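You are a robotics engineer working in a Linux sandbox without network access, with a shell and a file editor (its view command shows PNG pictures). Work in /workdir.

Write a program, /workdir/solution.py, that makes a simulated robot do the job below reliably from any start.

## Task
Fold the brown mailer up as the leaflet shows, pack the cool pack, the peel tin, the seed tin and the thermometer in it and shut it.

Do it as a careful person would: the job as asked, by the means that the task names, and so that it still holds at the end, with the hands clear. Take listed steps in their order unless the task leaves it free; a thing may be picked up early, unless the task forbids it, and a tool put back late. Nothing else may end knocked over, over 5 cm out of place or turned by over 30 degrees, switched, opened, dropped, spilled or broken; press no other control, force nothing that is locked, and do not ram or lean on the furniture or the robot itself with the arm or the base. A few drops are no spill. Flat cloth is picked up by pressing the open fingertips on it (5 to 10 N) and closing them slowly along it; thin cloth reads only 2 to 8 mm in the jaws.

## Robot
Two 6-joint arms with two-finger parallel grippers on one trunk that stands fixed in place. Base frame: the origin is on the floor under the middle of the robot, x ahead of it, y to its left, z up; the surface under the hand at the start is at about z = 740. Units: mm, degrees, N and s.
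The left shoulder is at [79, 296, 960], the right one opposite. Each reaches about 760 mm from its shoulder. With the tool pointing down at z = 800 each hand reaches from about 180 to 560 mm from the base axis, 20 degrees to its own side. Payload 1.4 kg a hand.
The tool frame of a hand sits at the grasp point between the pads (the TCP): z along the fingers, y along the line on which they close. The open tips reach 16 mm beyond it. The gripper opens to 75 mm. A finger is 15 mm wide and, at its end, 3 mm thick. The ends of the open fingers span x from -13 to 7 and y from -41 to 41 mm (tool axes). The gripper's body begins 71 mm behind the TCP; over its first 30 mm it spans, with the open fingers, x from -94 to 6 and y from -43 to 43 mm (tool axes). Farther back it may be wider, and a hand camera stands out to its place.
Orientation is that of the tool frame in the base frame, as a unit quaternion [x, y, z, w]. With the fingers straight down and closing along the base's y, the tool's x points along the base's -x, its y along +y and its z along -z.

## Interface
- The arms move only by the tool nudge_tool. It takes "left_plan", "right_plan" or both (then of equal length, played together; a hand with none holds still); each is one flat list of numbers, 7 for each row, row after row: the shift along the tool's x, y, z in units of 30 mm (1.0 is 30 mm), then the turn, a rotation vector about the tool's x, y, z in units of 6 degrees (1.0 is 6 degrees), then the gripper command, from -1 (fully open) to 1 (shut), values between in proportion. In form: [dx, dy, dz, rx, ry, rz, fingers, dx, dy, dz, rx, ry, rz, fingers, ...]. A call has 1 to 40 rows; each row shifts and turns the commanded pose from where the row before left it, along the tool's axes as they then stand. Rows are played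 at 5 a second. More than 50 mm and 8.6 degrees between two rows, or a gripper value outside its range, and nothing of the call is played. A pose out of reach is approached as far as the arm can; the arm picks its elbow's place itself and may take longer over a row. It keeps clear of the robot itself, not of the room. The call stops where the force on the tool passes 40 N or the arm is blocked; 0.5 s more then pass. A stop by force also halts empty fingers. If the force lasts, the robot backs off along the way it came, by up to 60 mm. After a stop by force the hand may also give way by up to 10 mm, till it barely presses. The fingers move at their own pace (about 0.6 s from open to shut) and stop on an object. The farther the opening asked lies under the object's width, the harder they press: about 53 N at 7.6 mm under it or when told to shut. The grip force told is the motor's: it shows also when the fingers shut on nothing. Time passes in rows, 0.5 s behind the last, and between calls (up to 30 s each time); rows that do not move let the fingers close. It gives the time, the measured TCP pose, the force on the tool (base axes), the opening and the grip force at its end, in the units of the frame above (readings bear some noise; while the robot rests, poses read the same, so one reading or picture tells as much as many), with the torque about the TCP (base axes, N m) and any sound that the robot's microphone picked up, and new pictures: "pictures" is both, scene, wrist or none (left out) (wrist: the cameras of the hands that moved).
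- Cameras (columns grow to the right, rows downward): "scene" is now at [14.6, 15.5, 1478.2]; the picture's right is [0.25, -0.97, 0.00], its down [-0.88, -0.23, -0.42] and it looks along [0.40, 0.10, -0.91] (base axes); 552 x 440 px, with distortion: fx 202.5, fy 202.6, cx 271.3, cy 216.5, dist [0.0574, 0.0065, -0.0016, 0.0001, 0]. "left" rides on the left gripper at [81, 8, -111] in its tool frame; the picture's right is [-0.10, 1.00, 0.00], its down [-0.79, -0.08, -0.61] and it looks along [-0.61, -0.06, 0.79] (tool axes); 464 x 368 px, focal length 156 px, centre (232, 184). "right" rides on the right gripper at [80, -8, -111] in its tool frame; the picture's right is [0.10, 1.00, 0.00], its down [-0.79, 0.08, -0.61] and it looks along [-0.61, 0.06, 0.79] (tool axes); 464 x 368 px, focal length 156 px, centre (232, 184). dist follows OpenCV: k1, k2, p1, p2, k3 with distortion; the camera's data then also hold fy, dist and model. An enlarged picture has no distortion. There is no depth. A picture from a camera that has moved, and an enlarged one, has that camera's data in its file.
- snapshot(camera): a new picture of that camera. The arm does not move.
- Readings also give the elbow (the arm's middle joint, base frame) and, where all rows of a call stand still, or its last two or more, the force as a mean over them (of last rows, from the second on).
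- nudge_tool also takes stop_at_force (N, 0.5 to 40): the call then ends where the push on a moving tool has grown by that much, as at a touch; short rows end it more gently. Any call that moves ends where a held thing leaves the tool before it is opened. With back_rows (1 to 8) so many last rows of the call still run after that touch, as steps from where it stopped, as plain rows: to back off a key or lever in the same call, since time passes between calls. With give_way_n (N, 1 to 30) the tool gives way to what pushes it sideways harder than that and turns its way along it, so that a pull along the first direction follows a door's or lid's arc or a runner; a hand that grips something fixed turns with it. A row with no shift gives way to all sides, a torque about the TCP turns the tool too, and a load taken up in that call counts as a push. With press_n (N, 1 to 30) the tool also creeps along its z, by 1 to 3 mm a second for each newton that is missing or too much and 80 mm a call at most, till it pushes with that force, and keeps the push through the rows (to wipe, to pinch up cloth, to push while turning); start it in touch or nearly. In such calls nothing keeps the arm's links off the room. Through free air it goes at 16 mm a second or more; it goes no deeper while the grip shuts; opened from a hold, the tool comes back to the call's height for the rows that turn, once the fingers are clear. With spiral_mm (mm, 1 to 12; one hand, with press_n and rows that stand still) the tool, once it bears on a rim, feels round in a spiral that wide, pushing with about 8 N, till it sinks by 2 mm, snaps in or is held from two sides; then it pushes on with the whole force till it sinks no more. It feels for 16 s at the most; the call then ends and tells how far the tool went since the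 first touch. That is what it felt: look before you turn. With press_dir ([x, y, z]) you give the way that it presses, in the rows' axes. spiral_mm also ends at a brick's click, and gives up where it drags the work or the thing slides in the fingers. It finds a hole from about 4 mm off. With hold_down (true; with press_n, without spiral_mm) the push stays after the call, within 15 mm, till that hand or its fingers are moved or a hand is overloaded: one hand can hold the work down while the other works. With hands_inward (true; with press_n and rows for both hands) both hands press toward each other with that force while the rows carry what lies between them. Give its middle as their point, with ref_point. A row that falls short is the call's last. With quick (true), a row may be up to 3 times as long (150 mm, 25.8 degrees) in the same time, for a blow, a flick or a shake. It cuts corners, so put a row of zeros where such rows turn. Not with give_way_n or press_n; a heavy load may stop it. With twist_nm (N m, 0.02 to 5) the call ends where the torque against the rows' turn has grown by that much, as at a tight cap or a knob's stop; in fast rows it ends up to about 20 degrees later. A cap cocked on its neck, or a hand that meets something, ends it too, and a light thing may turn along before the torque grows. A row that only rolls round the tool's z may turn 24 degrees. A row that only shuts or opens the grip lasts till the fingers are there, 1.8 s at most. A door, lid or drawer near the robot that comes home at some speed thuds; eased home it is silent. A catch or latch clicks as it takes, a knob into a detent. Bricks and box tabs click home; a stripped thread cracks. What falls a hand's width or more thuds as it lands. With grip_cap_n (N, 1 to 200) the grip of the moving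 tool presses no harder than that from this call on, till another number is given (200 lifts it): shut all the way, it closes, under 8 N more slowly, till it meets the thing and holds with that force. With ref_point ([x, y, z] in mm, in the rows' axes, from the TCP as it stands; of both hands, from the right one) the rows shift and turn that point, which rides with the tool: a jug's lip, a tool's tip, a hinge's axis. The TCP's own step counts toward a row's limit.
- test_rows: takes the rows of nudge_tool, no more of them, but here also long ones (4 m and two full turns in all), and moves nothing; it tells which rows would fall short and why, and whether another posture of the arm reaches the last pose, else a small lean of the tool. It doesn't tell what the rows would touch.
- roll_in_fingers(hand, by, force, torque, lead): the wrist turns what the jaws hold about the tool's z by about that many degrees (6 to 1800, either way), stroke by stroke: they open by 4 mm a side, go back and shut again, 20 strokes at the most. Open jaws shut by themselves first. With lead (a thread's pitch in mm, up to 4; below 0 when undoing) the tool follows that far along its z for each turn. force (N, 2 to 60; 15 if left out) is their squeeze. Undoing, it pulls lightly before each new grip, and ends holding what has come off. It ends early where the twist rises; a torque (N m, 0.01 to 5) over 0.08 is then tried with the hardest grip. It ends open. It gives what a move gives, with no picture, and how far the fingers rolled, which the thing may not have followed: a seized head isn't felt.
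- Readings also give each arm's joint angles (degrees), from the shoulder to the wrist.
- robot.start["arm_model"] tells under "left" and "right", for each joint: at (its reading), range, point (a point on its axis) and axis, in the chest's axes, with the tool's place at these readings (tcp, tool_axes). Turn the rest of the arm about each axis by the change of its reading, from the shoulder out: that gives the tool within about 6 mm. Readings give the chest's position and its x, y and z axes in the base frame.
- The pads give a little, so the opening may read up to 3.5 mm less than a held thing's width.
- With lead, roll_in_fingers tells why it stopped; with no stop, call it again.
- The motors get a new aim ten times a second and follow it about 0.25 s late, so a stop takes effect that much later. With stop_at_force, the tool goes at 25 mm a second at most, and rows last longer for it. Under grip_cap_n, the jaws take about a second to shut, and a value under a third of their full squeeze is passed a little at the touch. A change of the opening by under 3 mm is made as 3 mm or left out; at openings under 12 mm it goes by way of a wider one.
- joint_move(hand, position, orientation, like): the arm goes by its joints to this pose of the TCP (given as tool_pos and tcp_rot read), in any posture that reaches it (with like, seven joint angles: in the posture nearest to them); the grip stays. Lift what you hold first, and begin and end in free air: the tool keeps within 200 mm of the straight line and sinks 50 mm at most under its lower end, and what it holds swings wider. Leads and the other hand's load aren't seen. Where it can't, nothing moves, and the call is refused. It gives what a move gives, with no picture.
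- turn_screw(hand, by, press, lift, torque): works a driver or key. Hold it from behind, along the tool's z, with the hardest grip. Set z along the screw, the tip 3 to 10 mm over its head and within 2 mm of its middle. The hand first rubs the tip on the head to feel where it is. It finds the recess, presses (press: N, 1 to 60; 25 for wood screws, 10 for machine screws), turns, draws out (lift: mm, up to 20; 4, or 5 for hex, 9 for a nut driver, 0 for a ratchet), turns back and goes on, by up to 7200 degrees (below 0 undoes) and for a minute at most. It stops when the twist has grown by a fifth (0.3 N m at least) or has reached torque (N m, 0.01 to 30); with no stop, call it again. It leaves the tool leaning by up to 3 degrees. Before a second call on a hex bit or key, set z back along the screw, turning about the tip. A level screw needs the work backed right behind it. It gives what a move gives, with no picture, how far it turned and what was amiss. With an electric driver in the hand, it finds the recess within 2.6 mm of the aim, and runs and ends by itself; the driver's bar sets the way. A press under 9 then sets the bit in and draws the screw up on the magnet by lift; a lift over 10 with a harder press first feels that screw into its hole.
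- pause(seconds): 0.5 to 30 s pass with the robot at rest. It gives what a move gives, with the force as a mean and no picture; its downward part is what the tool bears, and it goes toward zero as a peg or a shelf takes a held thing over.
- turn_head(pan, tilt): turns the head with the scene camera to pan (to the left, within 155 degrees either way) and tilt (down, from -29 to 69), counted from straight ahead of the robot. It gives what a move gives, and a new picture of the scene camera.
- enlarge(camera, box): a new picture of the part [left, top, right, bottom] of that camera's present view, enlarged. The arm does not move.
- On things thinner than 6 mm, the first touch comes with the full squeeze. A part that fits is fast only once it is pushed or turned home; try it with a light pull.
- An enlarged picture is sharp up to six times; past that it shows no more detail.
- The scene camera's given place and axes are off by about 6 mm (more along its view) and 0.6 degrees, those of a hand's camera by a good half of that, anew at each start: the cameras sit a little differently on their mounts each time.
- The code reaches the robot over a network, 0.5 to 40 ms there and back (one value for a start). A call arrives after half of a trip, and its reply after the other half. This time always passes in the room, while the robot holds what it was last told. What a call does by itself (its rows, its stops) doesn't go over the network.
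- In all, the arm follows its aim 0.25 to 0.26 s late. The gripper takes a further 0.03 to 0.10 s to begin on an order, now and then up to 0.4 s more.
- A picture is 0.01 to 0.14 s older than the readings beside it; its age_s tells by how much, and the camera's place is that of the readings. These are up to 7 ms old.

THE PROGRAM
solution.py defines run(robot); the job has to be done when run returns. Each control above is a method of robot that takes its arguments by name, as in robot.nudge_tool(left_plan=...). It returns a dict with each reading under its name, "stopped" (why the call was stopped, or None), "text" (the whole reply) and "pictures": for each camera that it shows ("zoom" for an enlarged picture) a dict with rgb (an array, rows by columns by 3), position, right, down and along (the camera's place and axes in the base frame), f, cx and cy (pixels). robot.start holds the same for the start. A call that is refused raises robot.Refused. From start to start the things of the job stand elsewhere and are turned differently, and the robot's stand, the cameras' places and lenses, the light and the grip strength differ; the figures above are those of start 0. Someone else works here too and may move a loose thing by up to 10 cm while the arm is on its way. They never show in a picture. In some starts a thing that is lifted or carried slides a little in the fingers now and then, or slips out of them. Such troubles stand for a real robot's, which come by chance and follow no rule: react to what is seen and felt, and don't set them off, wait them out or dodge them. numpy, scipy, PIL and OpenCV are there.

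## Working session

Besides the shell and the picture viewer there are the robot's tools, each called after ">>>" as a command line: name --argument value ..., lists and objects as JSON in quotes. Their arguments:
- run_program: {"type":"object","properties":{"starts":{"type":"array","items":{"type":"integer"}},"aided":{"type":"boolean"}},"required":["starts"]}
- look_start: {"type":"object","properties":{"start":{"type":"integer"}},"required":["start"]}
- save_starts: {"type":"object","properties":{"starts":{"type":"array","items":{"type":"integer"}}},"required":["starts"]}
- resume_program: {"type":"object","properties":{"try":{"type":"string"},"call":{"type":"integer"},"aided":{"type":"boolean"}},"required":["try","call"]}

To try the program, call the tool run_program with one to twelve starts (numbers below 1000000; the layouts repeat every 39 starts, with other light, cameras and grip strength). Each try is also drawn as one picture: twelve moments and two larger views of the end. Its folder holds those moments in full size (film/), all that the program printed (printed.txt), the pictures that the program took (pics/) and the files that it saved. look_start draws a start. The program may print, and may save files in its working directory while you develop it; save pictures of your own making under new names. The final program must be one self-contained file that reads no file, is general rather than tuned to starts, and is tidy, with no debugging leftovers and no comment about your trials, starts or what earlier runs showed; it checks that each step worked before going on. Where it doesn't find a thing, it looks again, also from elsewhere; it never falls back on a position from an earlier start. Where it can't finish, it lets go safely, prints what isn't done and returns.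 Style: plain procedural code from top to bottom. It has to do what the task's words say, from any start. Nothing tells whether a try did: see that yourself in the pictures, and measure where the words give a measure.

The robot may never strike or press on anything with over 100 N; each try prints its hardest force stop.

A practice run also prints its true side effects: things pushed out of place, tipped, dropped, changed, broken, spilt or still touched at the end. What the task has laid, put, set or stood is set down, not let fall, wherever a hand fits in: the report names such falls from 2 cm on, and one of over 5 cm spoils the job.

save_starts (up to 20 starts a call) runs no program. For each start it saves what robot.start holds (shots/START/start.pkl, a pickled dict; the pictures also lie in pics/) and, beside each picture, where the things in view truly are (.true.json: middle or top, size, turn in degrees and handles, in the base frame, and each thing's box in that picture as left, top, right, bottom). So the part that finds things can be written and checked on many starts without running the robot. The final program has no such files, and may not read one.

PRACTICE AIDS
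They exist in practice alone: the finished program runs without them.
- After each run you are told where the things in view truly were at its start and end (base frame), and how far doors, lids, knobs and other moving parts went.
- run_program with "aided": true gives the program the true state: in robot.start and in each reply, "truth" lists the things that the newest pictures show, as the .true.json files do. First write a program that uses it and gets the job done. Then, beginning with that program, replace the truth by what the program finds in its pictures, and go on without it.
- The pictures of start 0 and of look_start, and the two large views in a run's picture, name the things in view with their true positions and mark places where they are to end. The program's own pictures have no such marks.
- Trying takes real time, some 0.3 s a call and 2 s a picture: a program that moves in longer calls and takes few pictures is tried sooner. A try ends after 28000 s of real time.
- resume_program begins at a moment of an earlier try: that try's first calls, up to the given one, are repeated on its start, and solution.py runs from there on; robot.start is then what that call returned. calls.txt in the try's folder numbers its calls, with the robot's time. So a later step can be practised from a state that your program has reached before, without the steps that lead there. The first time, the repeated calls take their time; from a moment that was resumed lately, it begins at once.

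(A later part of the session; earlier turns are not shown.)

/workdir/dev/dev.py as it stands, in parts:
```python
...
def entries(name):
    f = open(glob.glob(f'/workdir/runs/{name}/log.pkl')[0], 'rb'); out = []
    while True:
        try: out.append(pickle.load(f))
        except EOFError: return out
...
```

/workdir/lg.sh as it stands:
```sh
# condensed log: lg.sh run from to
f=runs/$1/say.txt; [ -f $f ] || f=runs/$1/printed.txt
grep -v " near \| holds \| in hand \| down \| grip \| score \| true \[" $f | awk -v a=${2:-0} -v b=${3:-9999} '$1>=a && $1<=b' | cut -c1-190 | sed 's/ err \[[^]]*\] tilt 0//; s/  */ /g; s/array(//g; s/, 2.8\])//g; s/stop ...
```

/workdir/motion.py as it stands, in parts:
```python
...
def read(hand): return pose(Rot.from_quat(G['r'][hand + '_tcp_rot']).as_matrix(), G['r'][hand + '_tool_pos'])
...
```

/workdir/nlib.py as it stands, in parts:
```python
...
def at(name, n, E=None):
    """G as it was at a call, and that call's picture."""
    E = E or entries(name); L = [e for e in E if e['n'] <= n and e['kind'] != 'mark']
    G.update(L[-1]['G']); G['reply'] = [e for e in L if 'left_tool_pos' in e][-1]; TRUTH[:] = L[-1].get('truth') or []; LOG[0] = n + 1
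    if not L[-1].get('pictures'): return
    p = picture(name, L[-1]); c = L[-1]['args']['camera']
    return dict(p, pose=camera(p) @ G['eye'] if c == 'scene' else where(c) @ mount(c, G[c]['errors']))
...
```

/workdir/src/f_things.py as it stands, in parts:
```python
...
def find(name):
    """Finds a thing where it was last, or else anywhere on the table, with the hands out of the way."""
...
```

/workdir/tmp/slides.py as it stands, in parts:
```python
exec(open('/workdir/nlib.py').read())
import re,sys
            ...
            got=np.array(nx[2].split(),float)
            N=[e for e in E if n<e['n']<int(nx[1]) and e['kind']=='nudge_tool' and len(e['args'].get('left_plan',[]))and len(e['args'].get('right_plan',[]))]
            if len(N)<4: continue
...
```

View /workdir/tmp/m.png

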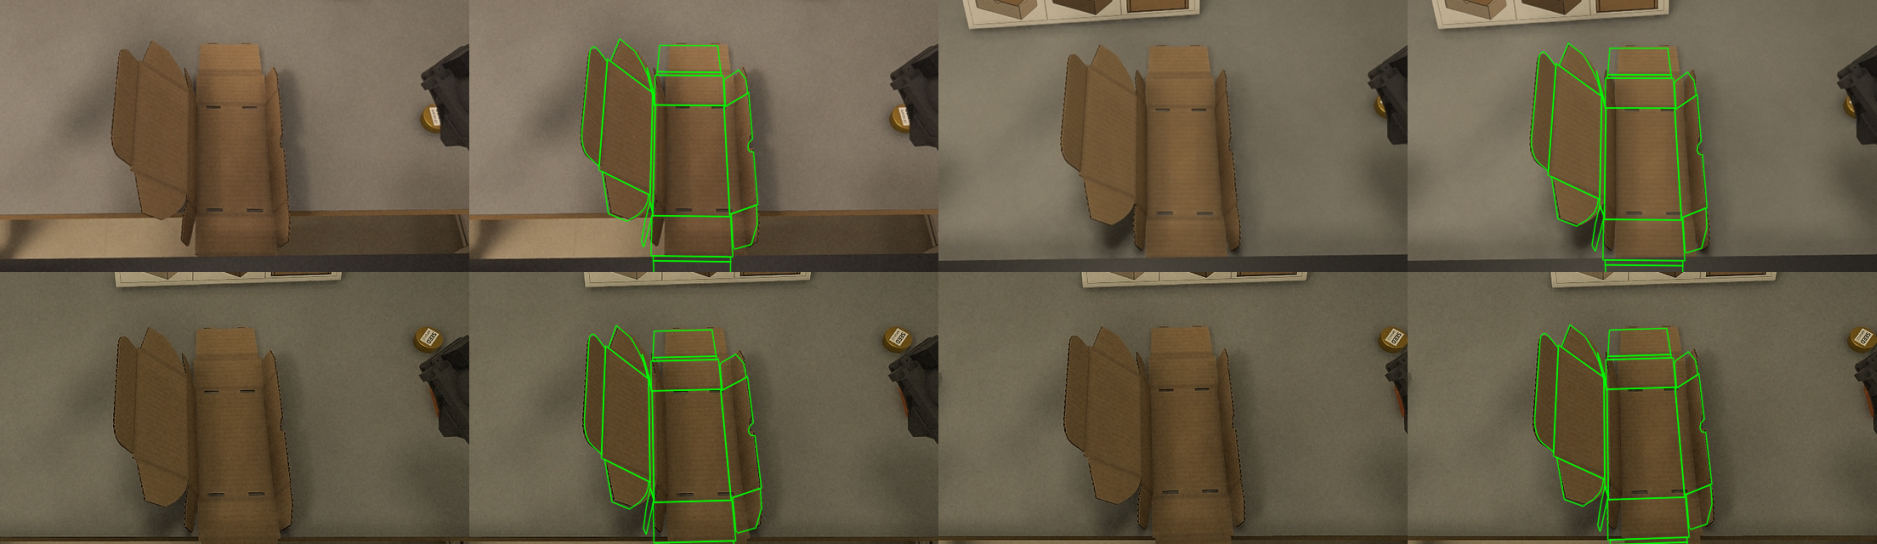

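```bash
cd /workdir; python3 - <<'E'
exec(open('/workdir/nlib.py').read())
E=entries('091_start12')
for e in E:
    if e['n'] in (204,205,206,215) and e['kind']=='nudge_tool': print(e['n'], e['left_tool_pos'], e['left_joint angles'], e['text'][e['text'].find('head pan'):][:300].replace('\n',' | '))
E
sh lg.sh 091_start13 225 340 | grep -v AGAIN | cut -c1-120 | head -32; echo; for s in 3 4 7 8 9 12; do echo == $s; grep -E " (top|240|shut|seat|press) [lr] |heard" runs/091_start$s/say.txt | grep -v "top . \[ *-\?1[0-9]\.\| 17[0-9]\.\| 18[0-9]\." | sed 's/\[[^]]*\] miss//; s/  */ /g; s/F \[[^]]*\]//' | tr '\n' ';' | cut -c1-900; echo; done
```

```text
204 [310.8, -145.6, 1008.6] [63.2, 44.6, 0.0, 37.3, 75.0, 109.7, 53.7] head pan, tilt: [0.0, 60.0]
205 [313.1, -150.8, 839.9] [61.6, 62.8, 0.0, 40.1, 68.9, 105.0, 54.7] head pan, tilt: [0.0, 60.0]
206 [313.3, -150.9, 824.4] [61.5, 63.6, 0.0, 42.0, 66.5, 104.7, 54.8] head pan, tilt: [0.0, 60.0]
215 [316.8, -151.6, 809.1] [61.3, 64.4, 0.0, 43.8, 63.6, 104.8, 55.0] head pan, tilt: [0.0, 60.0]
234 look [394. 1. -90.] front:77 back:78 lid:-28 feL:84/86 beL:82/83
234 MARK lifting the right inner wall t=480
237 pinch -3.7 r [191.4 -15.2 -1.2] miss [ 5.7 -5.2 -2.6] F [ 2.7 -1.7 18.4] w 55.0 ff 9.4
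241 tilted 32 51.5
243 STOPPED  5 (right hand): left
250 look [394. 2. -90.] iR:20/18
250 MARK folding the right side wall t=510
264 top r [ 78.8 -15.1 50.9] miss [ 3.7 -1.1 -3.5] F [ 0.2 -1.8 6.7] w 25.4 ff 0.8
269 240 r [ 77.1 -13.5 29.1] miss [ 1.9 0.5 -1.2] F [-3.4 4.2 0.2] w 19.1 ff 1.1
270 STOPPED  4 (right hand): left
271 shut r [ 85.8 -13.9 31. ] miss [ 0.8 0.1 -2. ] F [-0.4 2.4 -9.2] w 9.0 ff 4.4
272 seat r [ 86.4 -15. 21.1] miss [ 1.4 -1. -2.9] F [ 1.6 -0.8 10.7] w 9.4 ff 5.4
278 press r [ 71.7 -16.1 57.3] miss [-16.5 -2.1 -1.3] F [-3.6 -3.7 22. ] w 0.0 ff 45.6
285 look [394. 1. -90.] front:88 back:85 lid:-26 oR:53/51 tR:22/40 iR:80/63
292 240 r [ 77.1 -14.2 28.9] miss [ 1.9 -0.2 -1.4] F [-0.9 0.3 -3.4] w 19.1 ff 1.4
293 shut r [ 85.8 -13.7 33.3] miss [0.8 0.3 0.3] F [-1.5 4. 0.2] w 10.9 ff 0.0
294 seat r [ 86.7 -17.1 18.2] miss [ 1.7 -3.1 -5.8] F [ 0.7 -1.6 3.3] w 10.1 ff 0.2
298 press r [ 85.4 -16.3 59.9] miss [-2.8 -2.3 -2.1] F [-0.1 -3.6 24.6] w 0.0 ff 45.1
303 look [395. 1. -90.] front:86 back:84 lid:-29 oR:54/51 tR:14/40 iR:89/66
310 240 r [ 77.5 -14.7 29.9] miss [ 2.3 -0.7 -0.4] F [-1.3 3.5 -1.4] w 18.3 ff 0.0
311 shut r [ 85.9 -15.1 33.2] miss [ 0.9 -1.1 0.2] F [-2. 3. -4.5] w 9.0 ff 6.4
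312 seat r [ 87. -15.1 22.6] miss [ 2. -1.1 -1.4] F [-0.5 -0.8 12. ] w 9.4 ff 7.8
316 press r [ 80.4 -16.5 59.9] miss [-7.8 -2.5 -2.1] F [-2.8 -1.7 21.6] w 0.0 ff 39.9
321 look [395. 1. -90.] front:86 back:84 lid:-28 oR:54/52 tR:12/38 iR:90/68
328 240 r [ 77.7 -14.8 29.6] miss [ 2.5 -0.8 -0.7] F [-4.2 3.6 0.6] w 19.1 ff 0.7
329 shut r [ 85.3 -15.1 32.9] miss [ 0.3 -1.1 -0.1] F [-4.5 4.5 -2.9] w 12.9 ff 0.8
330 seat r [ 86.2 -15.6 21.8] miss [ 1.2 -1.6 -2.2] F [ 1.7 -0.8 13.3] w 9.4 ff 7.1
334 press r [ 81.6 -16.3 60.5] miss [-6.6 -2.3 -1.5] F [-1.1 -2.6 21.6] w 0.0 ff 45.0
339 look [396. 0. -90.] front:85 back:84 lid:-28 oR:49/52 tR:65/38 iR:43/69

== 3
278 top r [ 4.5 1.3 -3.2]  w 25.8 ff 2.1;283 240 r [2.2 1.1 0.2]  w 17.2 ff 6.4;285 shut r [ 1.7 1.3 -0.5]  w 9.2 ff 4.3;286 seat r [ 1.9 0. -3.6]  w 9.4 ff 5.9;290 heard click, click;290 press r [ 1.6 -3.9 -1.6]  w 0.0 ff 41.8;317 top l [-4.2 -0.8 -3.2]  w 24.8 ff 0.9;322 240 l [ 0.1 0.8 -0.4]  w 20.5 ff 12.0;324 shut l [-1. 0.2 -0. ]  w 9.4 ff 1.6;325 heard click, click;325 seat l [-2. -1.5 -3.6]  w 9.7 ff 2.1;329 press l [-4. -5.2 -2.2]  w 0.0 ff 37.2;

== 4
306 top r [ 2.4 -0.3 -3.1]  w 25.2 ff 1.7;311 240 r [ 0.3 2.4 -0.8]  w 19.4 ff 9.8;314 shut r [0.6 1.5 0.6]  w 9.0 ff 11.4;315 seat r [ 1.6 -0.1 -2.4]  w 9.2 ff 9.4;319 heard click, click;319 press r [ 2.3 -3.8 -2.5]  w 0.0 ff 41.4;359 top l [-4.3 0. -3.9]  w 25.2 ff 1.9;364 240 l [ 0.4 0.3 -0.1]  w 20.4 ff 12.1;367 shut l [-0.3 0.3 0.4]  w 12.8 ff 2.2;368 heard click, click;368 seat l [-1.7 -5.1 -5.4]  w 9.6 ff 1.9;372 press l [ 0.7 -4.6 -3.2]  w 0.0 ff 39.0;

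== 7
290 top r [ 3.3 -1.2 -2.8]  w 25.3 ff 1.9;295 240 r [1.1 1.6 0.1]  w 18.2 ff 14.5;298 shut r [0.3 0.5 1. ]  w 9.3 ff 3.8;299 heard click, click;299 seat r [ 0.9 0.1 -2.5]  w 9.6 ff 4.4;303 press r [ 0.9 -4.6 -3.2]  w 0.0 ff 42.8;330 top l [-4.3 -1.8 -3.4]  w 25.6 ff 1.5;335 240 l [1.2 0.3 0.7]  w 20.5 ff 16.6;336 shut l [2.1 0.1 0. ]  w 12.2 ff 21.7;337 seat l [ 0. -1.8 2.6]  w 12.2 ff 20.0;341 press l [-2.1 -4.5 -2.5]  w 0.0 ff 42.0;353 240 l [-1.4 -0.3 -0.4]  w 17.6 ff 5.3;355 shut l [-1.1 0.1 -1.2]  w 9.3 ff 5.0;356 heard click, click;356 seat l [-1.2 -1.3 -1.5]  w 9.6 ff 6.8;360 press l [-2.7 -4.7 -2.4]  w 0.0 ff 42.8;

== 8
309 top r [ 3.4 -0.3 -2.1]  w 25.2 ff 1.6;314 240 r [ 1.6 2.2 -0.1]  w 18.0 ff 2.7;316 shut r [ 1. 1.5 -0.6]  w 9.2 ff 5.1;317 seat r [ 0.7 -0.4 -2.4]  w 9.5 ff 6.8;321 heard click, click;321 press r [ 3. -4.6 -2. ]  w 0.0 ff 42.0;348 top l [-3.5 0.1 -4.5]  w 25.2 ff 1.3;353 240 l [ 0.6 0.6 -0.8]  w 20.7 ff 12.2;354 shut l [-0.3 1.3 -0.6]  w 10.9 ff 10.6;355 heard click, click;356 seat l [-1.5 0.1 -4.8]  w 9.5 ff 2.8;360 press l [-3.1 -3.5 -2.5]  w 0.0 ff 39.0;

== 9
259 top r [ 4.7 1.6 -2.8]  w 25.4 ff 1.5;264 240 r [ 1.8 2. -0.1]  w 18.2 ff 13.7;266 shut r [ 0.7 1.4 -0.8]  w 9.2 ff 7.6;267 heard click, click;267 seat r [ 1.5 0.9 -1. ]  w 9.6 ff 10.2;271 press r [ 1.1 -4. -2.5]  w 0.0 ff 45.4;298 top l [-4.9 -1.5 -3.6]  w 25.7 ff 2.1;303 240 l [-0. 0.6 -0.4]  w 20.1 ff 13.6;305 shut l [-0.9 -0.5 0.1]  w 9.9 ff 4.2;306 heard click, click;307 seat l [-2.2 -2.3 -4.4]  w 9.6 ff 2.9;311 press l [-2.7 -4.3 -3.5]  w 0.0 ff 45.3;

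== 12
289 top r [ 3.3 -1. -2.7]  w 25.4 ff 1.4;295 240 r [ 1.2 0.3 -0.5]  w 18.7 ff 5.4;297 shut r [ 1. 0.8 -1.2]  w 9.4 ff 5.9;298 heard click, click;298 seat r [ 1.6 -0.1 0.1]  w 9.8 ff 7.6;302 press r [ 2.3 -4.6 -2.7]  w 0.0 ff 38.7;330 top l [-3.8 -0.1 -4.5]  w 25.0 ff 2.0;335 240 l [-0.2 -0.2 0.7]  w 19.5 ff 4.4;336 shut l [ 2.3 0.8 -1. ]  w 15.2 ff 33.3;337 seat l [ 0.8 -1.5 2.7]  w 14.8 ff 30.9;341 press l [-1.8 -4.6 -1.8]  w 0.0 ff 39.1;354 240 l [-1.2 -2.4 -1.6]  w 18.7 ff 6.6;355 shut l [-1.2 -1.3 -1.8]  w 10.1 ff 7.0;356 heard click, click;357 seat l [-2.4 -1.8 -3.6]  w 9.4 ff 4.6;361 press l [-2.6 -3. -1.7]  w 0.0 ff 43.4;
```

```bash
cd /workdir; ls; wc -l src/*.py; cat src/a_base.py src/b_mailer.py
```

```text
__pycache__
act.py
build.py
cal0.py
dall.sh
dev
dev0.py
dev1.py
dry.py
ds.py
e1.py
e10.py
e2.py
e3.py
e4.py
e5.py
e6.py
e7.py
e8.py
e9.py
geo.py
job.py
kin.py
lg.sh
lib.py
mk.sh
mont.py
motion.py
ndry.py
nlib.py
old
ov.py
pics
runs
shots
solution.py
src
start0
t1.py
t10.py
t11.py
t12.py
t13.py
t2.py
t3.py
t4.py
t5.py
t6.py
t7.py
t8.py
t9.py
tmp
top.py
trk.py
tt.py
u1.py
u2.py
u3.py
u4.py
u5.py
u6.py
u7.py
u8.py
vis0.py
x1.py
   76 src/a_base.py
   99 src/b_mailer.py
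  277 src/c_arm.py
  213 src/d_sight.py
  104 src/e_calibrate.py
  211 src/f_things.py
  199 src/g_blank.py
  111 src/h_sides.py
  161 src/i_lid.py
  144 src/z_run.py
 1595 total
"""Folds the brown mailer up, packs the four things in it and shuts it."""
import re

import cv2
import numpy as np
from numpy.linalg import inv, norm
from scipy.ndimage import map_coordinates
from scipy.optimize import least_squares
from scipy.spatial.transform import Rotation

G = {}  # what is known of the robot, the mailer and the things
UP = np.array([0, 0, 1.0])


class Stopped(Exception):
    """A move was cut short, or did not have its effect; the step is to be tried again."""


class Unfinished(Exception):
    """A step cannot be brought off."""


# ---------------------------------------------------------------- geometry

def sn(deg):
    return np.sin(np.radians(deg))


def cs(deg):
    return np.cos(np.radians(deg))


def azimuth(v):
    return np.degrees(np.arctan2(v[1], v[0]))


def wrapped(deg, period=360):
    return (deg + period / 2) % period - period / 2


def rot(axis, deg):
    x, y, z = np.asarray(axis, float) / norm(axis)
    K = np.array([[0, -z, y], [z, 0, -x], [-y, x, 0]])
    return np.eye(3) + sn(deg) * K + (1 - cs(deg)) * K @ K


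def rotvec(R):
    return Rotation.from_matrix(R).as_rotvec()


def pose(R, p):
    T = np.eye(4)
    T[:3, :3], T[:3, 3] = R, p
    return T


def shift(p):
    return pose(np.eye(3), p)


def twist(x):
    return pose(Rotation.from_rotvec(x[3:]).as_matrix(), x[:3])


def xf(T, points):
    return np.asarray(points, float) @ T[:3, :3].T + T[:3, 3]


def between(A, B, t):
    turn = Rotation.from_rotvec(t * rotvec(A[:3, :3].T @ B[:3, :3])).as_matrix()
    return pose(A[:3, :3] @ turn, A[:3, 3] + t * (B[:3, 3] - A[:3, 3]))


def gap(A, B):
    """How many millimetres and degrees two poses lie apart."""
    return np.array([norm(A[:3, 3] - B[:3, 3]), np.degrees(norm(rotvec(A[:3, :3].T @ B[:3, :3])))])


# ---------------------------------------------------------------- the mailer
# Its frame: origin on the table under the middle of its floor, u to the right, v toward the lid.

TABLE = 740.0
CARD = 2.8
MIDDLE = np.array([0, 60, CARD])  # of the flat blank


def mirrored(points, su=-1, sv=1):
    return [(su * u, sv * v) for u, v in points]


def rect(u0, u1, v0, v1):
    return [(u0, v0), (u1, v0), (u1, v1), (u0, v1)]


def both_halves(points):
    return points + mirrored(points)[::-1]


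NOTCH = [(2, -104), (7.4, -107), (10.5, -114.5)]
EAR = [(90, 60), (138, 60), (141.7, 63.3), (141.7, 96.3), (117, 110.5), (90, 112.3)]
WING = [(82.2, 117.5), (93, 120), (104, 126.5), (117, 141), (131, 163.5), (131, 200.5), (82.2, 217.5)]
TUCK = [(77.2, 224), (77.2, 254.5), (75.5, 263), (70.8, 270), (63.6, 274.8), (55.2, 276.5)]
INNER = [(158.1, -54.2), (213.5, -51), (213.5, 51), (158.1, 54.2)]

# panel: the panel that it hangs on, a point of their crease, the way out from the crease, the outline when flat
PANELS = {'floor': (None, None, None, rect(-93.2, 93.2, -56.5, 56.5)),
          'front': ('floor', (0, -56.5), (0, -1), both_halves(NOTCH + [(90, -114.5), (90, -56.5)])),
          'back': ('floor', (0, 56.5), (0, 1), rect(-90, 90, 56.5, 114.4)),
          'lid': ('back', (0, 114.4), (0, 1), rect(-82.2, 82.2, 114.4, 224)),
          'tuck': ('lid', (0, 224), (0, 1), both_halves(TUCK))}
END = {1: ' right', -1: ' left'}
for s, end in END.items():
    PANELS['front ear' + end] = ('front', (90 * s, 0), (s, 0), mirrored(EAR, s, -1))
    PANELS['back ear' + end] = ('back', (90 * s, 0), (s, 0), mirrored(EAR, s))
    PANELS['outer' + end] = ('floor', (93.2 * s, 0), (s, 0), rect(93.2 * s, 151.3 * s, -57.7, 57.7))
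    PANELS['top' + end] = ('outer' + end, (151.3 * s, 0), (s, 0), rect(151.3 * s, 158.1 * s, -54.5, 54.5))
    PANELS['inner' + end] = ('top' + end, (158.1 * s, 0), (s, 0), mirrored(INNER, s))
    PANELS['wing' + end] = ('lid', (82.2 * s, 0), (s, 0), mirrored(WING, s))


def flat(x, y, yaw):
    return pose(rot(UP, yaw), [x, y, TABLE])


def place_of(B):
    return np.array([B[0, 3], B[1, 3], np.degrees(np.arctan2(B[1, 0], B[0, 0]))])


def fold(name):
    """The angle of a panel's crease, as last seen."""
    return G['folds'].get(name, 0)


def frames(folds):
    """For each panel, where its points of the flat blank go when the creases are folded by these angles."""
    F = {'floor': np.eye(4)}
    for name, (parent, c, out, _) in PANELS.items():
        if parent:
            R, c = rot([out[1], -out[0], 0], folds.get(name, 0)), np.array([*c, CARD / 2])
            F[name] = F[parent] @ pose(R, c - R @ c)
    return F


def panel_map():
    """The flat blank in half millimetres, each panel filled with its number, from 1 on."""
    image = np.zeros((1200, 1200), np.uint8)
    for i, panel in enumerate(PANELS.values()):
        cv2.fillPoly(image, [np.round(np.array(panel[3]) * 2 + 600).astype(np.int32)], i + 1)
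    return image


PANEL_MAP = panel_map()


def panel_at(uv):
    k = np.clip(uv * 2 + 600.5, 0, 1199).astype(int)
    return PANEL_MAP[k[..., 1], k[..., 0]]


def edge_points():
    """Points along the panels' edges: place, way out, panel, and how far it is to the next piece of card."""
    rows = []
    for i, panel in enumerate(PANELS.values()):
        corners = np.array(panel[3], float)
        for a, b in zip(corners, np.roll(corners, -1, 0)):
            n = max(1, round(norm(b - a) / 4))
            out = np.array([b[1] - a[1], a[0] - b[0]]) / norm(b - a)
            out *= -1 if panel_at((a + b) / 2 + 1.5 * out) == i + 1 else 1
            for p in a + np.outer((np.arange(n) + .5) / n, b - a):
                rows.append([*p, *out, i, next((d for d in range(1, 9) if panel_at(p + d * out)), 9)])
    rows = np.array(rows)
    return rows[:, :2], rows[:, 2:4], rows[:, 4].astype(int), rows[:, 5]


EDGE, EDGE_OUT, EDGE_PANEL, EDGE_GAP = edge_points()
```

```bash
cd /workdir; cat src/c_arm.py src/d_sight.py
```

```text
# ---------------------------------------------------------------- the arms

SIDE = {'left': 1, 'right': -1}
OTHER = {'left': 'right', 'right': 'left'}
TIP = np.array([0, 0, 16.0])
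LIMITS = np.array([[-148, 173], [-88, 118], [2, 175], [-88, 88], [2, 178], [-118, 118]])
STIFFNESS = np.array([200, 330, 250, 27, 30, 10]) * np.pi / 180  # N m per degree
PLAY = np.array([.12, .3, .12, .55, .6, .55])  # degrees by which friction makes a joint trail
SAG = np.array([0, .02, .13, .55, .7, 1.0])  # degrees per N m of weight that the readings do not show
MASSES = np.array([0, 1.4, 1.0, .45, .4, .7])
MOUNT = {'left': twist(np.array([80.45, 7.72, -111.41, -.496, -.5476, 1.6018])),
         'right': twist(np.array([80.48, -7.76, -110.64, -.5337, -.4833, 1.4155]))}
HAND_CORNERS = np.array([(x, y, z) for y in (-30, 30) for x, z in
                         ((6, 16), (-92, -56), (-94, -101), (97, -96), (97, -130), (-80, -200), (-8, -200))])


def forward(hand, q):
    """The tool's pose, and a point and the direction of each joint's axis."""
    s = SIDE[hand]
    points = np.array([[60, 300 * s, 919], [80, 300 * s, 960], [80, 300 * s, 1224],
                       [20, 300 * s, 1469], [-19.5, 300 * s, 1543], [20, 300 * s, 1543]])
    joints = np.array([[0, 0, -s], [0, 1, 0], [0, 1, 0], [0, 1, 0], [-s, 0, 0], [0, 1, 0]])
    T, P, A = np.eye(4), [], []
    for point, joint, angle in zip(points, joints, q):
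        P.append(xf(T, point))
        A.append(T[:3, :3] @ joint)
        R = rot(joint, angle)
        T = T @ pose(R, point - R @ point)
    return T @ pose([[1, 0, 0], [0, 0, -s], [0, s, 0]], [64, 133.7 * s, 1543]), np.array(P), np.array(A)


def inverse(hand, T):
    """The joint angles, elbow up, and how far they are from their limits: below 0 is out of reach."""
    s, x, z = SIDE[hand], T[:3, 0], T[:3, 2]
    wrist = T[:3, 3] - 166.3 * z - 44 * x - [60, 300 * s, 960]
    q1 = azimuth(wrist)
    out, across = np.array([cs(q1), sn(q1), 0]), np.array([-sn(q1), cs(q1), 0])
    pitch = azimuth([z[2], z @ out]) % 360
    r, h = wrist @ out - 20 - 74 * sn(pitch), wrist[2] - 74 * cs(pitch)
    upper, fore = 264, np.hypot(245, 60)
    bend = np.degrees(np.arccos(np.clip((r * r + h * h - upper ** 2 - fore ** 2) / (2 * upper * fore), -1, 1)))
    q2 = azimuth([h, r]) - azimuth([upper + fore * cs(bend), fore * sn(bend)])
    q3 = bend + azimuth([245, 60])
    q5 = np.degrees(np.arccos(np.clip(-s * (z @ across), -1, 1)))
    axis5 = out * cs(pitch) - UP * sn(pitch)
    q = np.array([-s * q1, q2, q3, pitch - q2 - q3, q5, azimuth([axis5 @ x, -s * (np.cross(axis5, x) @ z)])])
    return q, min((q - LIMITS[:, 0]).min(), (LIMITS[:, 1] - q).min(), (upper + fore - np.hypot(r, h)) / 2)


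def room(hand, T):
    """How far a pose is from the arm's limits and from the robot's own stand; below 0 it cannot be taken."""
    P = xf(T, HAND_CORNERS)
    return min(inverse(hand, T)[1], np.maximum(P[:, 0] - 162, P[:, 2] - 885).min() / 2)


def weight_torques(hand, q):
    T, P, A = forward(hand, q)
    centres = np.array([P[0], (P[1] + P[2]) / 2, (P[2] + P[3]) / 2, P[4], P[5], xf(T, [-35, 0, -100])])
    return np.array([np.cross(9.8e-3 * MASSES[j:] @ (centres[j:] - P[j]), -UP) @ A[j] for j in range(6)])


def joint_errors(errors, torques):
    """An arm's errors: six joint offsets, six of its camera's mount, six additions to the sag, three of its shoulder."""
    return errors[:6] + (SAG + errors[12:18]) * torques


def true_pose(hand, errors, q, torques):
    return shift(errors[18:]) @ forward(hand, q + joint_errors(errors, torques))[0]


def mount(hand, errors):
    return MOUNT[hand] @ twist(np.r_[errors[6:9], np.radians(errors[9:12])])


def reading(hand):
    return pose(Rotation.from_quat(G['reply'][hand + '_tcp_rot']).as_matrix(), G['reply'][hand + '_tool_pos'])


def where(hand):
    """The hand's true pose."""
    q = inverse(hand, reading(hand))[0]
    return true_pose(hand, G[hand]['errors'], q, weight_torques(hand, q))


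def width(hand):
    return G['reply'][hand + '_grip_width']


# ---------------------------------------------------------------- moving
# A goal holds a hand's pose T, the point of the tool that does the work, the force F there and the opening w.

def call(name, **arguments):
    try:
        reply = getattr(G['robot'], name)(**arguments)
    except G['robot'].Refused as why:
        for hand in SIDE:
            take_stock(hand)
        raise Stopped(why) from None
    if 'left_tool_pos' in reply:
        G['reply'] = reply
    dbg(log(name, reply, args=arguments))
    return reply


def axes(z, x):
    """Tool axes with the fingers along z and the camera's side as near to x as can be."""
    z = np.array(z, float) / norm(z)
    x = x - z * (z @ x)
    return np.array([x / norm(x), np.cross(z, x) / norm(x), z]).T


def aim(lean, toward):
    """Fingers leant from straight down toward an azimuth, the camera trailing."""
    return rot(UP, toward) @ rot([0, -1, 0], lean) @ np.diag([-1, 1, -1])


def lowest(R):
    """The lowest point of the shut fingertips."""
    corners = np.array([(x, y, 16) for x in (-6, 6.5) for y in (-3, 3)])
    return corners[corners @ R[2] < (corners @ R[2]).min() + 1].mean(0)


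def goal(R, p, point=TIP, F=(0, 0, 0), w=0):
    point = np.array(point, float)
    return dict(T=pose(R, p - R @ point), point=point, F=np.array(F, float), w=w)


def moved(g, T):
    return dict(g, T=T @ g['T'], F=T[:3, :3] @ g['F'])


def at_mailer(*arguments, **named):
    """A goal given in the mailer's frame."""
    return moved(goal(*arguments, **named), G['B'])


def stay(hand, **changes):
    return dict(G[hand]['goal'], **changes)


def drawn_back(g, mm, up=0):
    return dict(moved(g, shift(up * UP - mm * g['T'][:3, 2])), F=np.zeros(3))


def take_stock(hand):
    """After a stop the robot aims the hand at where it is."""
    G[hand].update(goal=stay(hand, T=where(hand), F=np.zeros(3)), sent=reading(hand), adrift=True,
                   q=inverse(hand, reading(hand))[0])


def in_reach(hand, g):
    """The goal, tilted about its working point by the least that brings it within the arm's range."""
    p = xf(g['T'], g['point'])
    for tilt in range(0, 41, 2):
        turns = [rot([cs(a), sn(a), 0], tilt) for a in range(0, 360 if tilt else 1, 45)]
        T = max((pose(R, p - R @ p) @ g['T'] for R in turns), key=lambda T: room(hand, T))
        if room(hand, T) > 2:
            dbg(tilt and say('TILTED', hand, tilt))
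            return dict(g, T=T)
    raise Stopped('out of reach')


def blend(hand, a, b, t, by_joints):
    g = {k: a[k] + t * (b[k] - a[k]) for k in ('point', 'F', 'w')}
    if by_joints and t < 1:
        qa, qb = inverse(hand, a['T'])[0], inverse(hand, b['T'])[0]
        return in_reach(hand, dict(g, T=forward(hand, qa + t * (qb - qa))[0]))
    return dict(g, T=between(a['T'] @ shift(a['point']), b['T'] @ shift(b['point']), t) @ shift(-g['point']))


def command(hand, g):
    """The pose to ask for so that the goal comes true, in spite of the joints' errors, softness and friction."""
    arm = G[hand]
    q = inverse(hand, shift(-arm['errors'][18:]) @ g['T'])[0]
    _, P, A = forward(hand, q)
    torques = (np.cross((xf(g['T'], g['point']) - P) / 1e3, g['F']) * A).sum(1)
    q = q - joint_errors(arm['errors'], weight_torques(hand, q))
    arm.update(trailing=np.clip(arm['trailing'] + (q - arm['q']) / .4, -1, 1), q=q)
    return forward(hand, q + torques / STIFFNESS + PLAY * arm['trailing'])[0]


def rows_to(goals, mm, deg, by_joints):
    """The rows that take each hand from its last goal to the one given."""
    rows = {hand: [] for hand in goals}
    steps = max(max(*gap(stay(h)['T'], g['T']) / (mm, deg), norm(g['F'] - stay(h)['F']) / 8, 1) for h, g in goals.items())
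    for t in np.linspace(0, 1, int(np.ceil(steps)) + 1)[1:]:
        now = {h: blend(h, stay(h), g, t, by_joints) for h, g in goals.items()}
        asked = {h: command(h, g) for h, g in now.items()}
        parts = int(max(max(gap(G[h]['sent'], T) / (48, 8.4)) for h, T in asked.items())) + 1
        for h, T in asked.items():
            poses = [between(G[h]['sent'], T, k / parts) for k in range(parts + 1)]
            for D in (inv(A) @ B for A, B in zip(poses, poses[1:])):
                rows[h].append([*D[:3, 3] / 30, *np.degrees(rotvec(D[:3, :3])) / 6, np.clip(1 - now[h]['w'] / 37.5, -1, 1)])
            G[h]['sent'] = T
    for h, g in goals.items():
        G[h]['goal'] = g
    return rows


def drive(ways, mm=30, deg=7, settle=0, by_joints=False, carrying=False, **options):
    """Takes the hands through their goals together, so many mm and degrees a row; raises Stopped at a stop."""
    ways = {h: [in_reach(h, g) for g in (way if isinstance(way, list) else [way])] for h, way in ways.items()}
    pressing = {h: stay(h) for h in SIDE if h not in ways and norm(stay(h)['F'])}
    rows, ends = {h: [] for h in ways}, []
    for i in range(max(map(len, ways.values()))):
        for h, more in rows_to({h: way[min(i, len(way) - 1)] for h, way in ways.items()}, mm, deg, by_joints).items():
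            rows[h] += more
        ends.append(len(rows[h]))
    rows = {h: r + [[0] * 6 + r[-1][6:]] * settle for h, r in rows.items()}
    for first in range(0, ends[-1] + settle, 40):
        reply = call('nudge_tool', **{h + '_plan': np.ravel(r[first:first + 40]).tolist() for h, r in rows.items()}, **options)
        why = reply['stopped'] or ''
        short = [h for h in ways if h + ' hand out of reach' in reply['text']]
        for h in SIDE if why else short:
            take_stock(h)
        row = re.search(r'row (\d+)', why)
        if 'left the tool' in why and not carrying:  # card that leaves the fingers is no reason to stop
            done = np.searchsorted(ends, first + int(row[1])) if row else len(ends)
            rest = {h: way[min(done, len(way) - 1):] for h, way in ways.items()}
            return drive({**rest, **pressing}, mm, deg, settle, by_joints, **options)
        if why or short:
            raise Stopped(why or 'out of reach')


def travel(ways, **options):
    drive(ways, 42, 7.5, by_joints=True, **options)


def bear(hand, newtons):
    """Corrects the hand's height until it presses down that hard; returns by how much."""
    total = 0
    for _ in range(2):
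        excess = G['reply'][hand + '_contact_force'][2] - newtons
        if abs(excess) > 3.5:
            rise = np.clip(excess / 2.2, -5, 5)
            drive({hand: moved(stay(hand), shift(rise * UP))})
            total += rise
    return total


def above(g, height):
    """The goal with the fingertips lifted to that height over the table."""
    return dict(moved(g, shift((TABLE + height - xf(g['T'], TIP)[2]) * UP)), F=np.zeros(3))


def home(hand, w=75, out=310):
    return goal(aim(20, (out - 390) * .44 * SIDE[hand]), [295, out * SIDE[hand], 890], w=w)


def go_home(*hands, out=310):
    """Takes the hands out of the head camera's view of the work."""
    travel({h: home(h, stay(h)['w'], out) for h in hands or SIDE})
    for h in hands or SIDE:
        if G[h]['adrift']:
            T = G[h]['sent']
            call('joint_move', hand=h, position=T[:3, 3].tolist(), like=G['reply'][h + '_joint angles'],
                 orientation=Rotation.from_matrix(T[:3, :3]).as_quat().tolist())
            G[h]['adrift'] = False


def withdraw():
    """After a mishap: lets go, and draws the hands back and up and home; tells whether they got there."""
    for back, up in (60, 15), (20, 70), (0, 120):
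        try:
            low = [h for h in SIDE if gap(stay(h)['T'], home(h)['T'])[0] > 60]
            for h in low:
                drive({h: stay(h, F=np.zeros(3), w=max(width(h) + 12, stay(h)['w']) if width(h) > 1 else 0)}, grip_cap_n=200)
            for h in low:
                g = drawn_back(stay(h), back, up)
                drive({h: [g, above(g, max(150, xf(g['T'], TIP)[2] - TABLE))]})
            go_home()
            return True
        except Stopped:
            continue
    return False
# ---------------------------------------------------------------- pictures

def camera(p):
    return pose(Rotation.from_matrix(np.transpose([p['right'], p['down'], p['along']])).as_matrix(), p['position'])


def project(p, X):
    """The pixels of points in a picture."""
    d = xf(inv(p['pose']), X)
    return d[..., :2] / np.maximum(d[..., 2:], 1) * p['f'] + [p['cx'] - .5, p['cy'] - .5]


def on_table(p):
    """The point of the table's plane that each pixel shows."""
    rows, cols = np.indices(p['rgb'].shape[:2]) + .5
    d = np.dstack([(cols - p['cx']) / p['f'], (rows - p['cy']) / p['f'], np.ones_like(cols)]) @ p['pose'][:3, :3].T
    return p['pose'][:3, 3] + d * (TABLE - p['pose'][2, 3]) / np.minimum(d[..., 2:], -.01)


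def zoom(centre, radius):
    """The head camera's picture of what lies within that radius of a point."""
    head = G['head']
    size = head['size']
    half = size * np.clip(head['f'] * radius / xf(inv(head['pose']), centre)[2] / size[0], 1 / 12, .49)
    middle = np.clip(project(head, centre), half, size - half)
    p = call('enlarge', camera='scene', box=[*(middle - half), *(middle + half)])['pictures']['zoom']
    return dict(p, pose=camera(p) @ G['eye'])


def overview():
    return zoom([430, 0, TABLE], 740)


def hand_view(hand):
    p = call('snapshot', camera=hand)['pictures'][hand]
    return dict(p, pose=where(hand) @ mount(hand, G[hand]['errors']))


def blur(image, px):
    return cv2.GaussianBlur(np.float32(image), (0, 0), px)


def sample(image, q):
    return map_coordinates(image, [q[..., 1], q[..., 0]], order=1)


def grid(*ranges):
    return np.stack(np.meshgrid(*ranges, indexing='ij'), -1).reshape(-1, len(ranges))


def tints(p):
    """Brightness, red against blue and green against both, as logarithms."""
    r, g, b = np.log(blur(p['rgb'], .7) + 4).transpose(2, 0, 1)
    return np.dstack([(r + g + b) / 3, r - b, g - (r + b) / 2])


def arms_in(p):
    """The pixels in which an arm or the robot's stand may be."""
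    mask = np.uint8(on_table(p)[..., 0] < 200)
    for hand in SIDE:
        T, P, _ = forward(hand, inverse(hand, reading(hand))[0])
        fingers, rod = xf(T, [[0, -25, -10], [0, 25, -10]]), xf(T, [[0, 0, -118], [85, 0, -114]])
        for a, b, r in (P[2], P[3], 55), (P[3], P[4], 60), (P[5], xf(T, [-44, 0, -70]), 64), (*fingers, 30), (*rod, 22):
            for c in np.linspace(a, b, 8):
                cv2.circle(mask, project(p, c).astype(int), int(r * p['f'] / max(xf(inv(p['pose']), c)[2], 60)), 1, -1)
    return mask > 0


def against_table(p):
    """The tints, counted from those of the bare table in the same picture."""
    t = tints(p)
    bare = (on_table(p)[..., 0] > G['edge'] + 6) & (abs(t[..., :2] - G['grey'][:2]) < [.7, .15]).all(2)
    return t - (np.median(t[bare], 0) if bare.sum() > 500 else G['grey'])


def survey_table(p):
    """Finds the table's colour and its near edge."""
    t, X, arms = tints(p), on_table(p), arms_in(p)
    middle = t[(abs(X[..., 0] - 480) < 110) & (abs(X[..., 1]) < 520) & ~arms]
    G['grey'] = np.median(middle[abs(middle[:, 1] - np.percentile(middle[:, 1], 25)) < .1], 0)
    bare = (abs(t[..., :2] - G['grey'][:2]) < [.5, .13]).all(2)
    xs = np.arange(440, 203, -4)
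    q = project(p, grid(xs, np.arange(-520, 521, 5), [TABLE]))
    share = sample(np.float32(bare & ~arms), q).reshape(len(xs), -1).sum(1) / sample(np.float32(~arms), q).reshape(len(xs), -1).sum(1)
    G['edge'] = next((x for x, s in zip(xs, share) if s < .3), xs[-1])


def placed(points, places):
    """A set of points at each of many places (x, y, yaw) on the table."""
    (u, v, z), x, y, c, s = points.T, places[:, :1], places[:, 1:2], cs(places[:, 2:]), sn(places[:, 2:])
    return np.dstack([x + c * u - s * v, y + s * u + c * v, TABLE + z + 0 * x])


def gathered(p, image, points, places):
    """For each place, the mean of an image at the points."""
    return sample(image, project(p, placed(points, places))).mean(1)


def edge_strength(J, q, d):
    """How plain an edge is at the pixels q that runs in the directions d."""
    xx, xy, yy = (sample(j, q) for j in J)
    tx, ty = np.moveaxis(d, -1, 0) / (norm(d, axis=-1) + 1e-6)
    across, along = xx * ty * ty - 2 * xy * tx * ty + yy * tx * tx, xx * tx * tx + 2 * xy * tx * ty + yy * ty * ty
    return np.sqrt(np.maximum(across - .3 * along, 0))


def edge_tensor(t):
    gx, gy = (cv2.Sobel(t[..., :2], -1, *d, scale=1 / 8) for d in ((1, 0), (0, 1)))
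    return [blur((a * b).sum(2), 1.2) for a, b in ((gx, gx), (gx, gy), (gy, gy))]


# ---------------------------------------------------------------- finding the mailer and the angles of its creases

LOOPS = [np.array([(u, v, CARD / 2) for u, v in panel[3]]) for panel in PANELS.values()]
EDGE_AT = np.c_[EDGE, np.full(len(EDGE), CARD / 2), np.ones(len(EDGE))]
EDGE_ALONG = np.c_[-EDGE_OUT[:, 1], EDGE_OUT[:, 0], np.zeros((len(EDGE), 2))]


def card_points(folds, step=18):
    """Points spread over the card as it is folded."""
    P = grid(np.arange(-207, 208, step), np.arange(-108, 271, step), [CARD / 2])
    return np.concatenate([xf(F, P[panel_at(P[:, :2]) == i + 1]) for i, F in enumerate(frames(folds).values())])


def evidence(p):
    """What speaks for card at each pixel, the edges there, and whether the pixel is free of the arms."""
    t = against_table(p)
    brown = np.clip((t[..., 1] - .22) / .1, -1, 1)
    arms = cv2.morphologyEx(np.uint8((brown < -.3) & arms_in(p)), cv2.MORPH_OPEN, np.ones((5, 5)))
    known = 1 - blur(cv2.dilate(arms, np.ones((7, 7))), 1)
    return brown * known * np.where(on_table(p)[..., 0] > G['edge'] + 6, 1, brown < 0), edge_tensor(t), known


def agreement(p, seen, B, folds):
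    """How well the outline and the visible edges of the mailer, so placed and folded, match a picture."""
    brown, J, known = seen
    F = B @ np.array(list(frames(folds).values()))
    mask = np.zeros(brown.shape, np.uint8)
    for T, loop in zip(F, LOOPS):
        cv2.fillPoly(mask, [np.int32(project(p, xf(T, loop)) * 16)], 1, shift=4)
    X, D = (np.einsum('nij,nj->ni', F[EDGE_PANEL], A) for A in (EDGE_AT, EDGE_ALONG))
    eye, S = (inv(F) @ p['pose'][:, 3])[:, None, :3], X @ inv(F)[:, :3].transpose(0, 2, 1)
    t = (CARD / 2 - eye[..., 2]) / (S[..., 2] - eye[..., 2])
    met = panel_at(eye[..., :2] + t[..., None] * (S - eye)[..., :2]) == np.arange(1, len(F) + 1)[:, None]
    q = project(p, X[:, :3])
    d = project(p, (X + D)[:, :3]) - q
    weight = ~(met & (t < .995)).any(0) * sample(known, q) * np.where(EDGE_GAP > 1, 4, 1.2) * norm(d, axis=1)
    drawn = np.zeros(brown.shape, np.float32)
    np.add.at(drawn, tuple(np.clip(q[:, ::-1] + .5, 0, np.array(brown.shape) - 1).astype(int).T), weight)
    weight /= np.maximum(5 * sample(blur(drawn, 2), q), 1)  # an edge of the picture counts once, however many lie on it
    return weight @ (np.tanh(edge_strength(J, q, d) / .09) - .4) + .15 * cv2.mean(brown, mask)[0] * cv2.countNonZero(mask)


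def fit_mailer(p, seen, B, folds, free):
    """The place and folds that match best; free gives the creases that may have changed, each with its range."""
    names = list(free)
    start = np.r_[place_of(B), [folds.get(name, 0) for name in names]]
    low, high = np.array([(-1e4, 1e4)] * 3 + list(free.values())).T
    ways = list(np.diag([1, 1, .5] + [1] * len(names)))
    ways += [ways[3 + names.index(PANELS[name][0])] - ways[3 + i] for i, name in enumerate(names)
             if PANELS[name][0] in names and PANELS[name][2] == PANELS[PANELS[name][0]][2]]

    def state(x):
        return flat(*x[:3]), {**folds, **dict(zip(names, x[3:]))}

    def scan(x, way, steps):
        return max(np.unique(np.clip(x + np.outer(steps, way), low, high), axis=0),
                   key=lambda x: agreement(p, seen, *state(x)) - 3 * np.log(1 + ((x - start)[3:] / 10) ** 2).sum())

    x = start
    for step in 4, 2, 1.5, .7, .3:
        for _ in range(12):
            before = x
            for way in ways[:3]:
                x = scan(x, way, step * np.arange(-2, 3))
            if (x == before).all():
                break
        for way in ways[3:] if step < 4 else []:
            x = scan(x, way, np.arange(-99, 100, 3) if step > 1 else step * np.arange(-4, 5))
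    return state(x)


def search_mailer(p, turns):
    """Looks for the mailer all over the table, turned by up to so many degrees from how it lay."""
    places = grid(np.arange(220, 640, 16), np.arange(-320, 360, 16), place_of(G['B'])[2] + np.arange(-turns, turns + 1, 9))
    brown, points = blur(evidence(p)[0], 2), card_points(G['folds'])
    G['B'] = flat(*places[np.concatenate([gathered(p, brown, points, part) for part in np.array_split(places, 30)]).argmax()])


def mailer_view():
    X = xf(G['B'], card_points(G['folds']))
    middle = (X.min(0) + X.max(0)) / 2
    return zoom(middle, 1.25 * norm(X - middle, axis=1).max() + 40)


def look(free=None):
    """Measures where the mailer is and how the free creases stand."""
    for turns in 27, 180, 180, 0:
        p = mailer_view()
        seen = evidence(p)
        B, folds = fit_mailer(p, seen, G['B'], G['folds'], free or {})
        points, place = card_points(folds), place_of(B)[None]
        cover = gathered(p, seen[0], points, place)[0] / (gathered(p, abs(seen[0]), points, place)[0] + .02)
        dbg(cover < .85 and say('COVER %.2f' % cover))
        if cover > .7:
            moved_by = gap(B, G['B'])
            G.update(B=B, folds=folds)
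            dbg(report('look', free))
            return moved_by
        if turns:
            go_home(out=480)
            search_mailer(overview(), turns)
    raise Unfinished('the mailer is not to be found')
```

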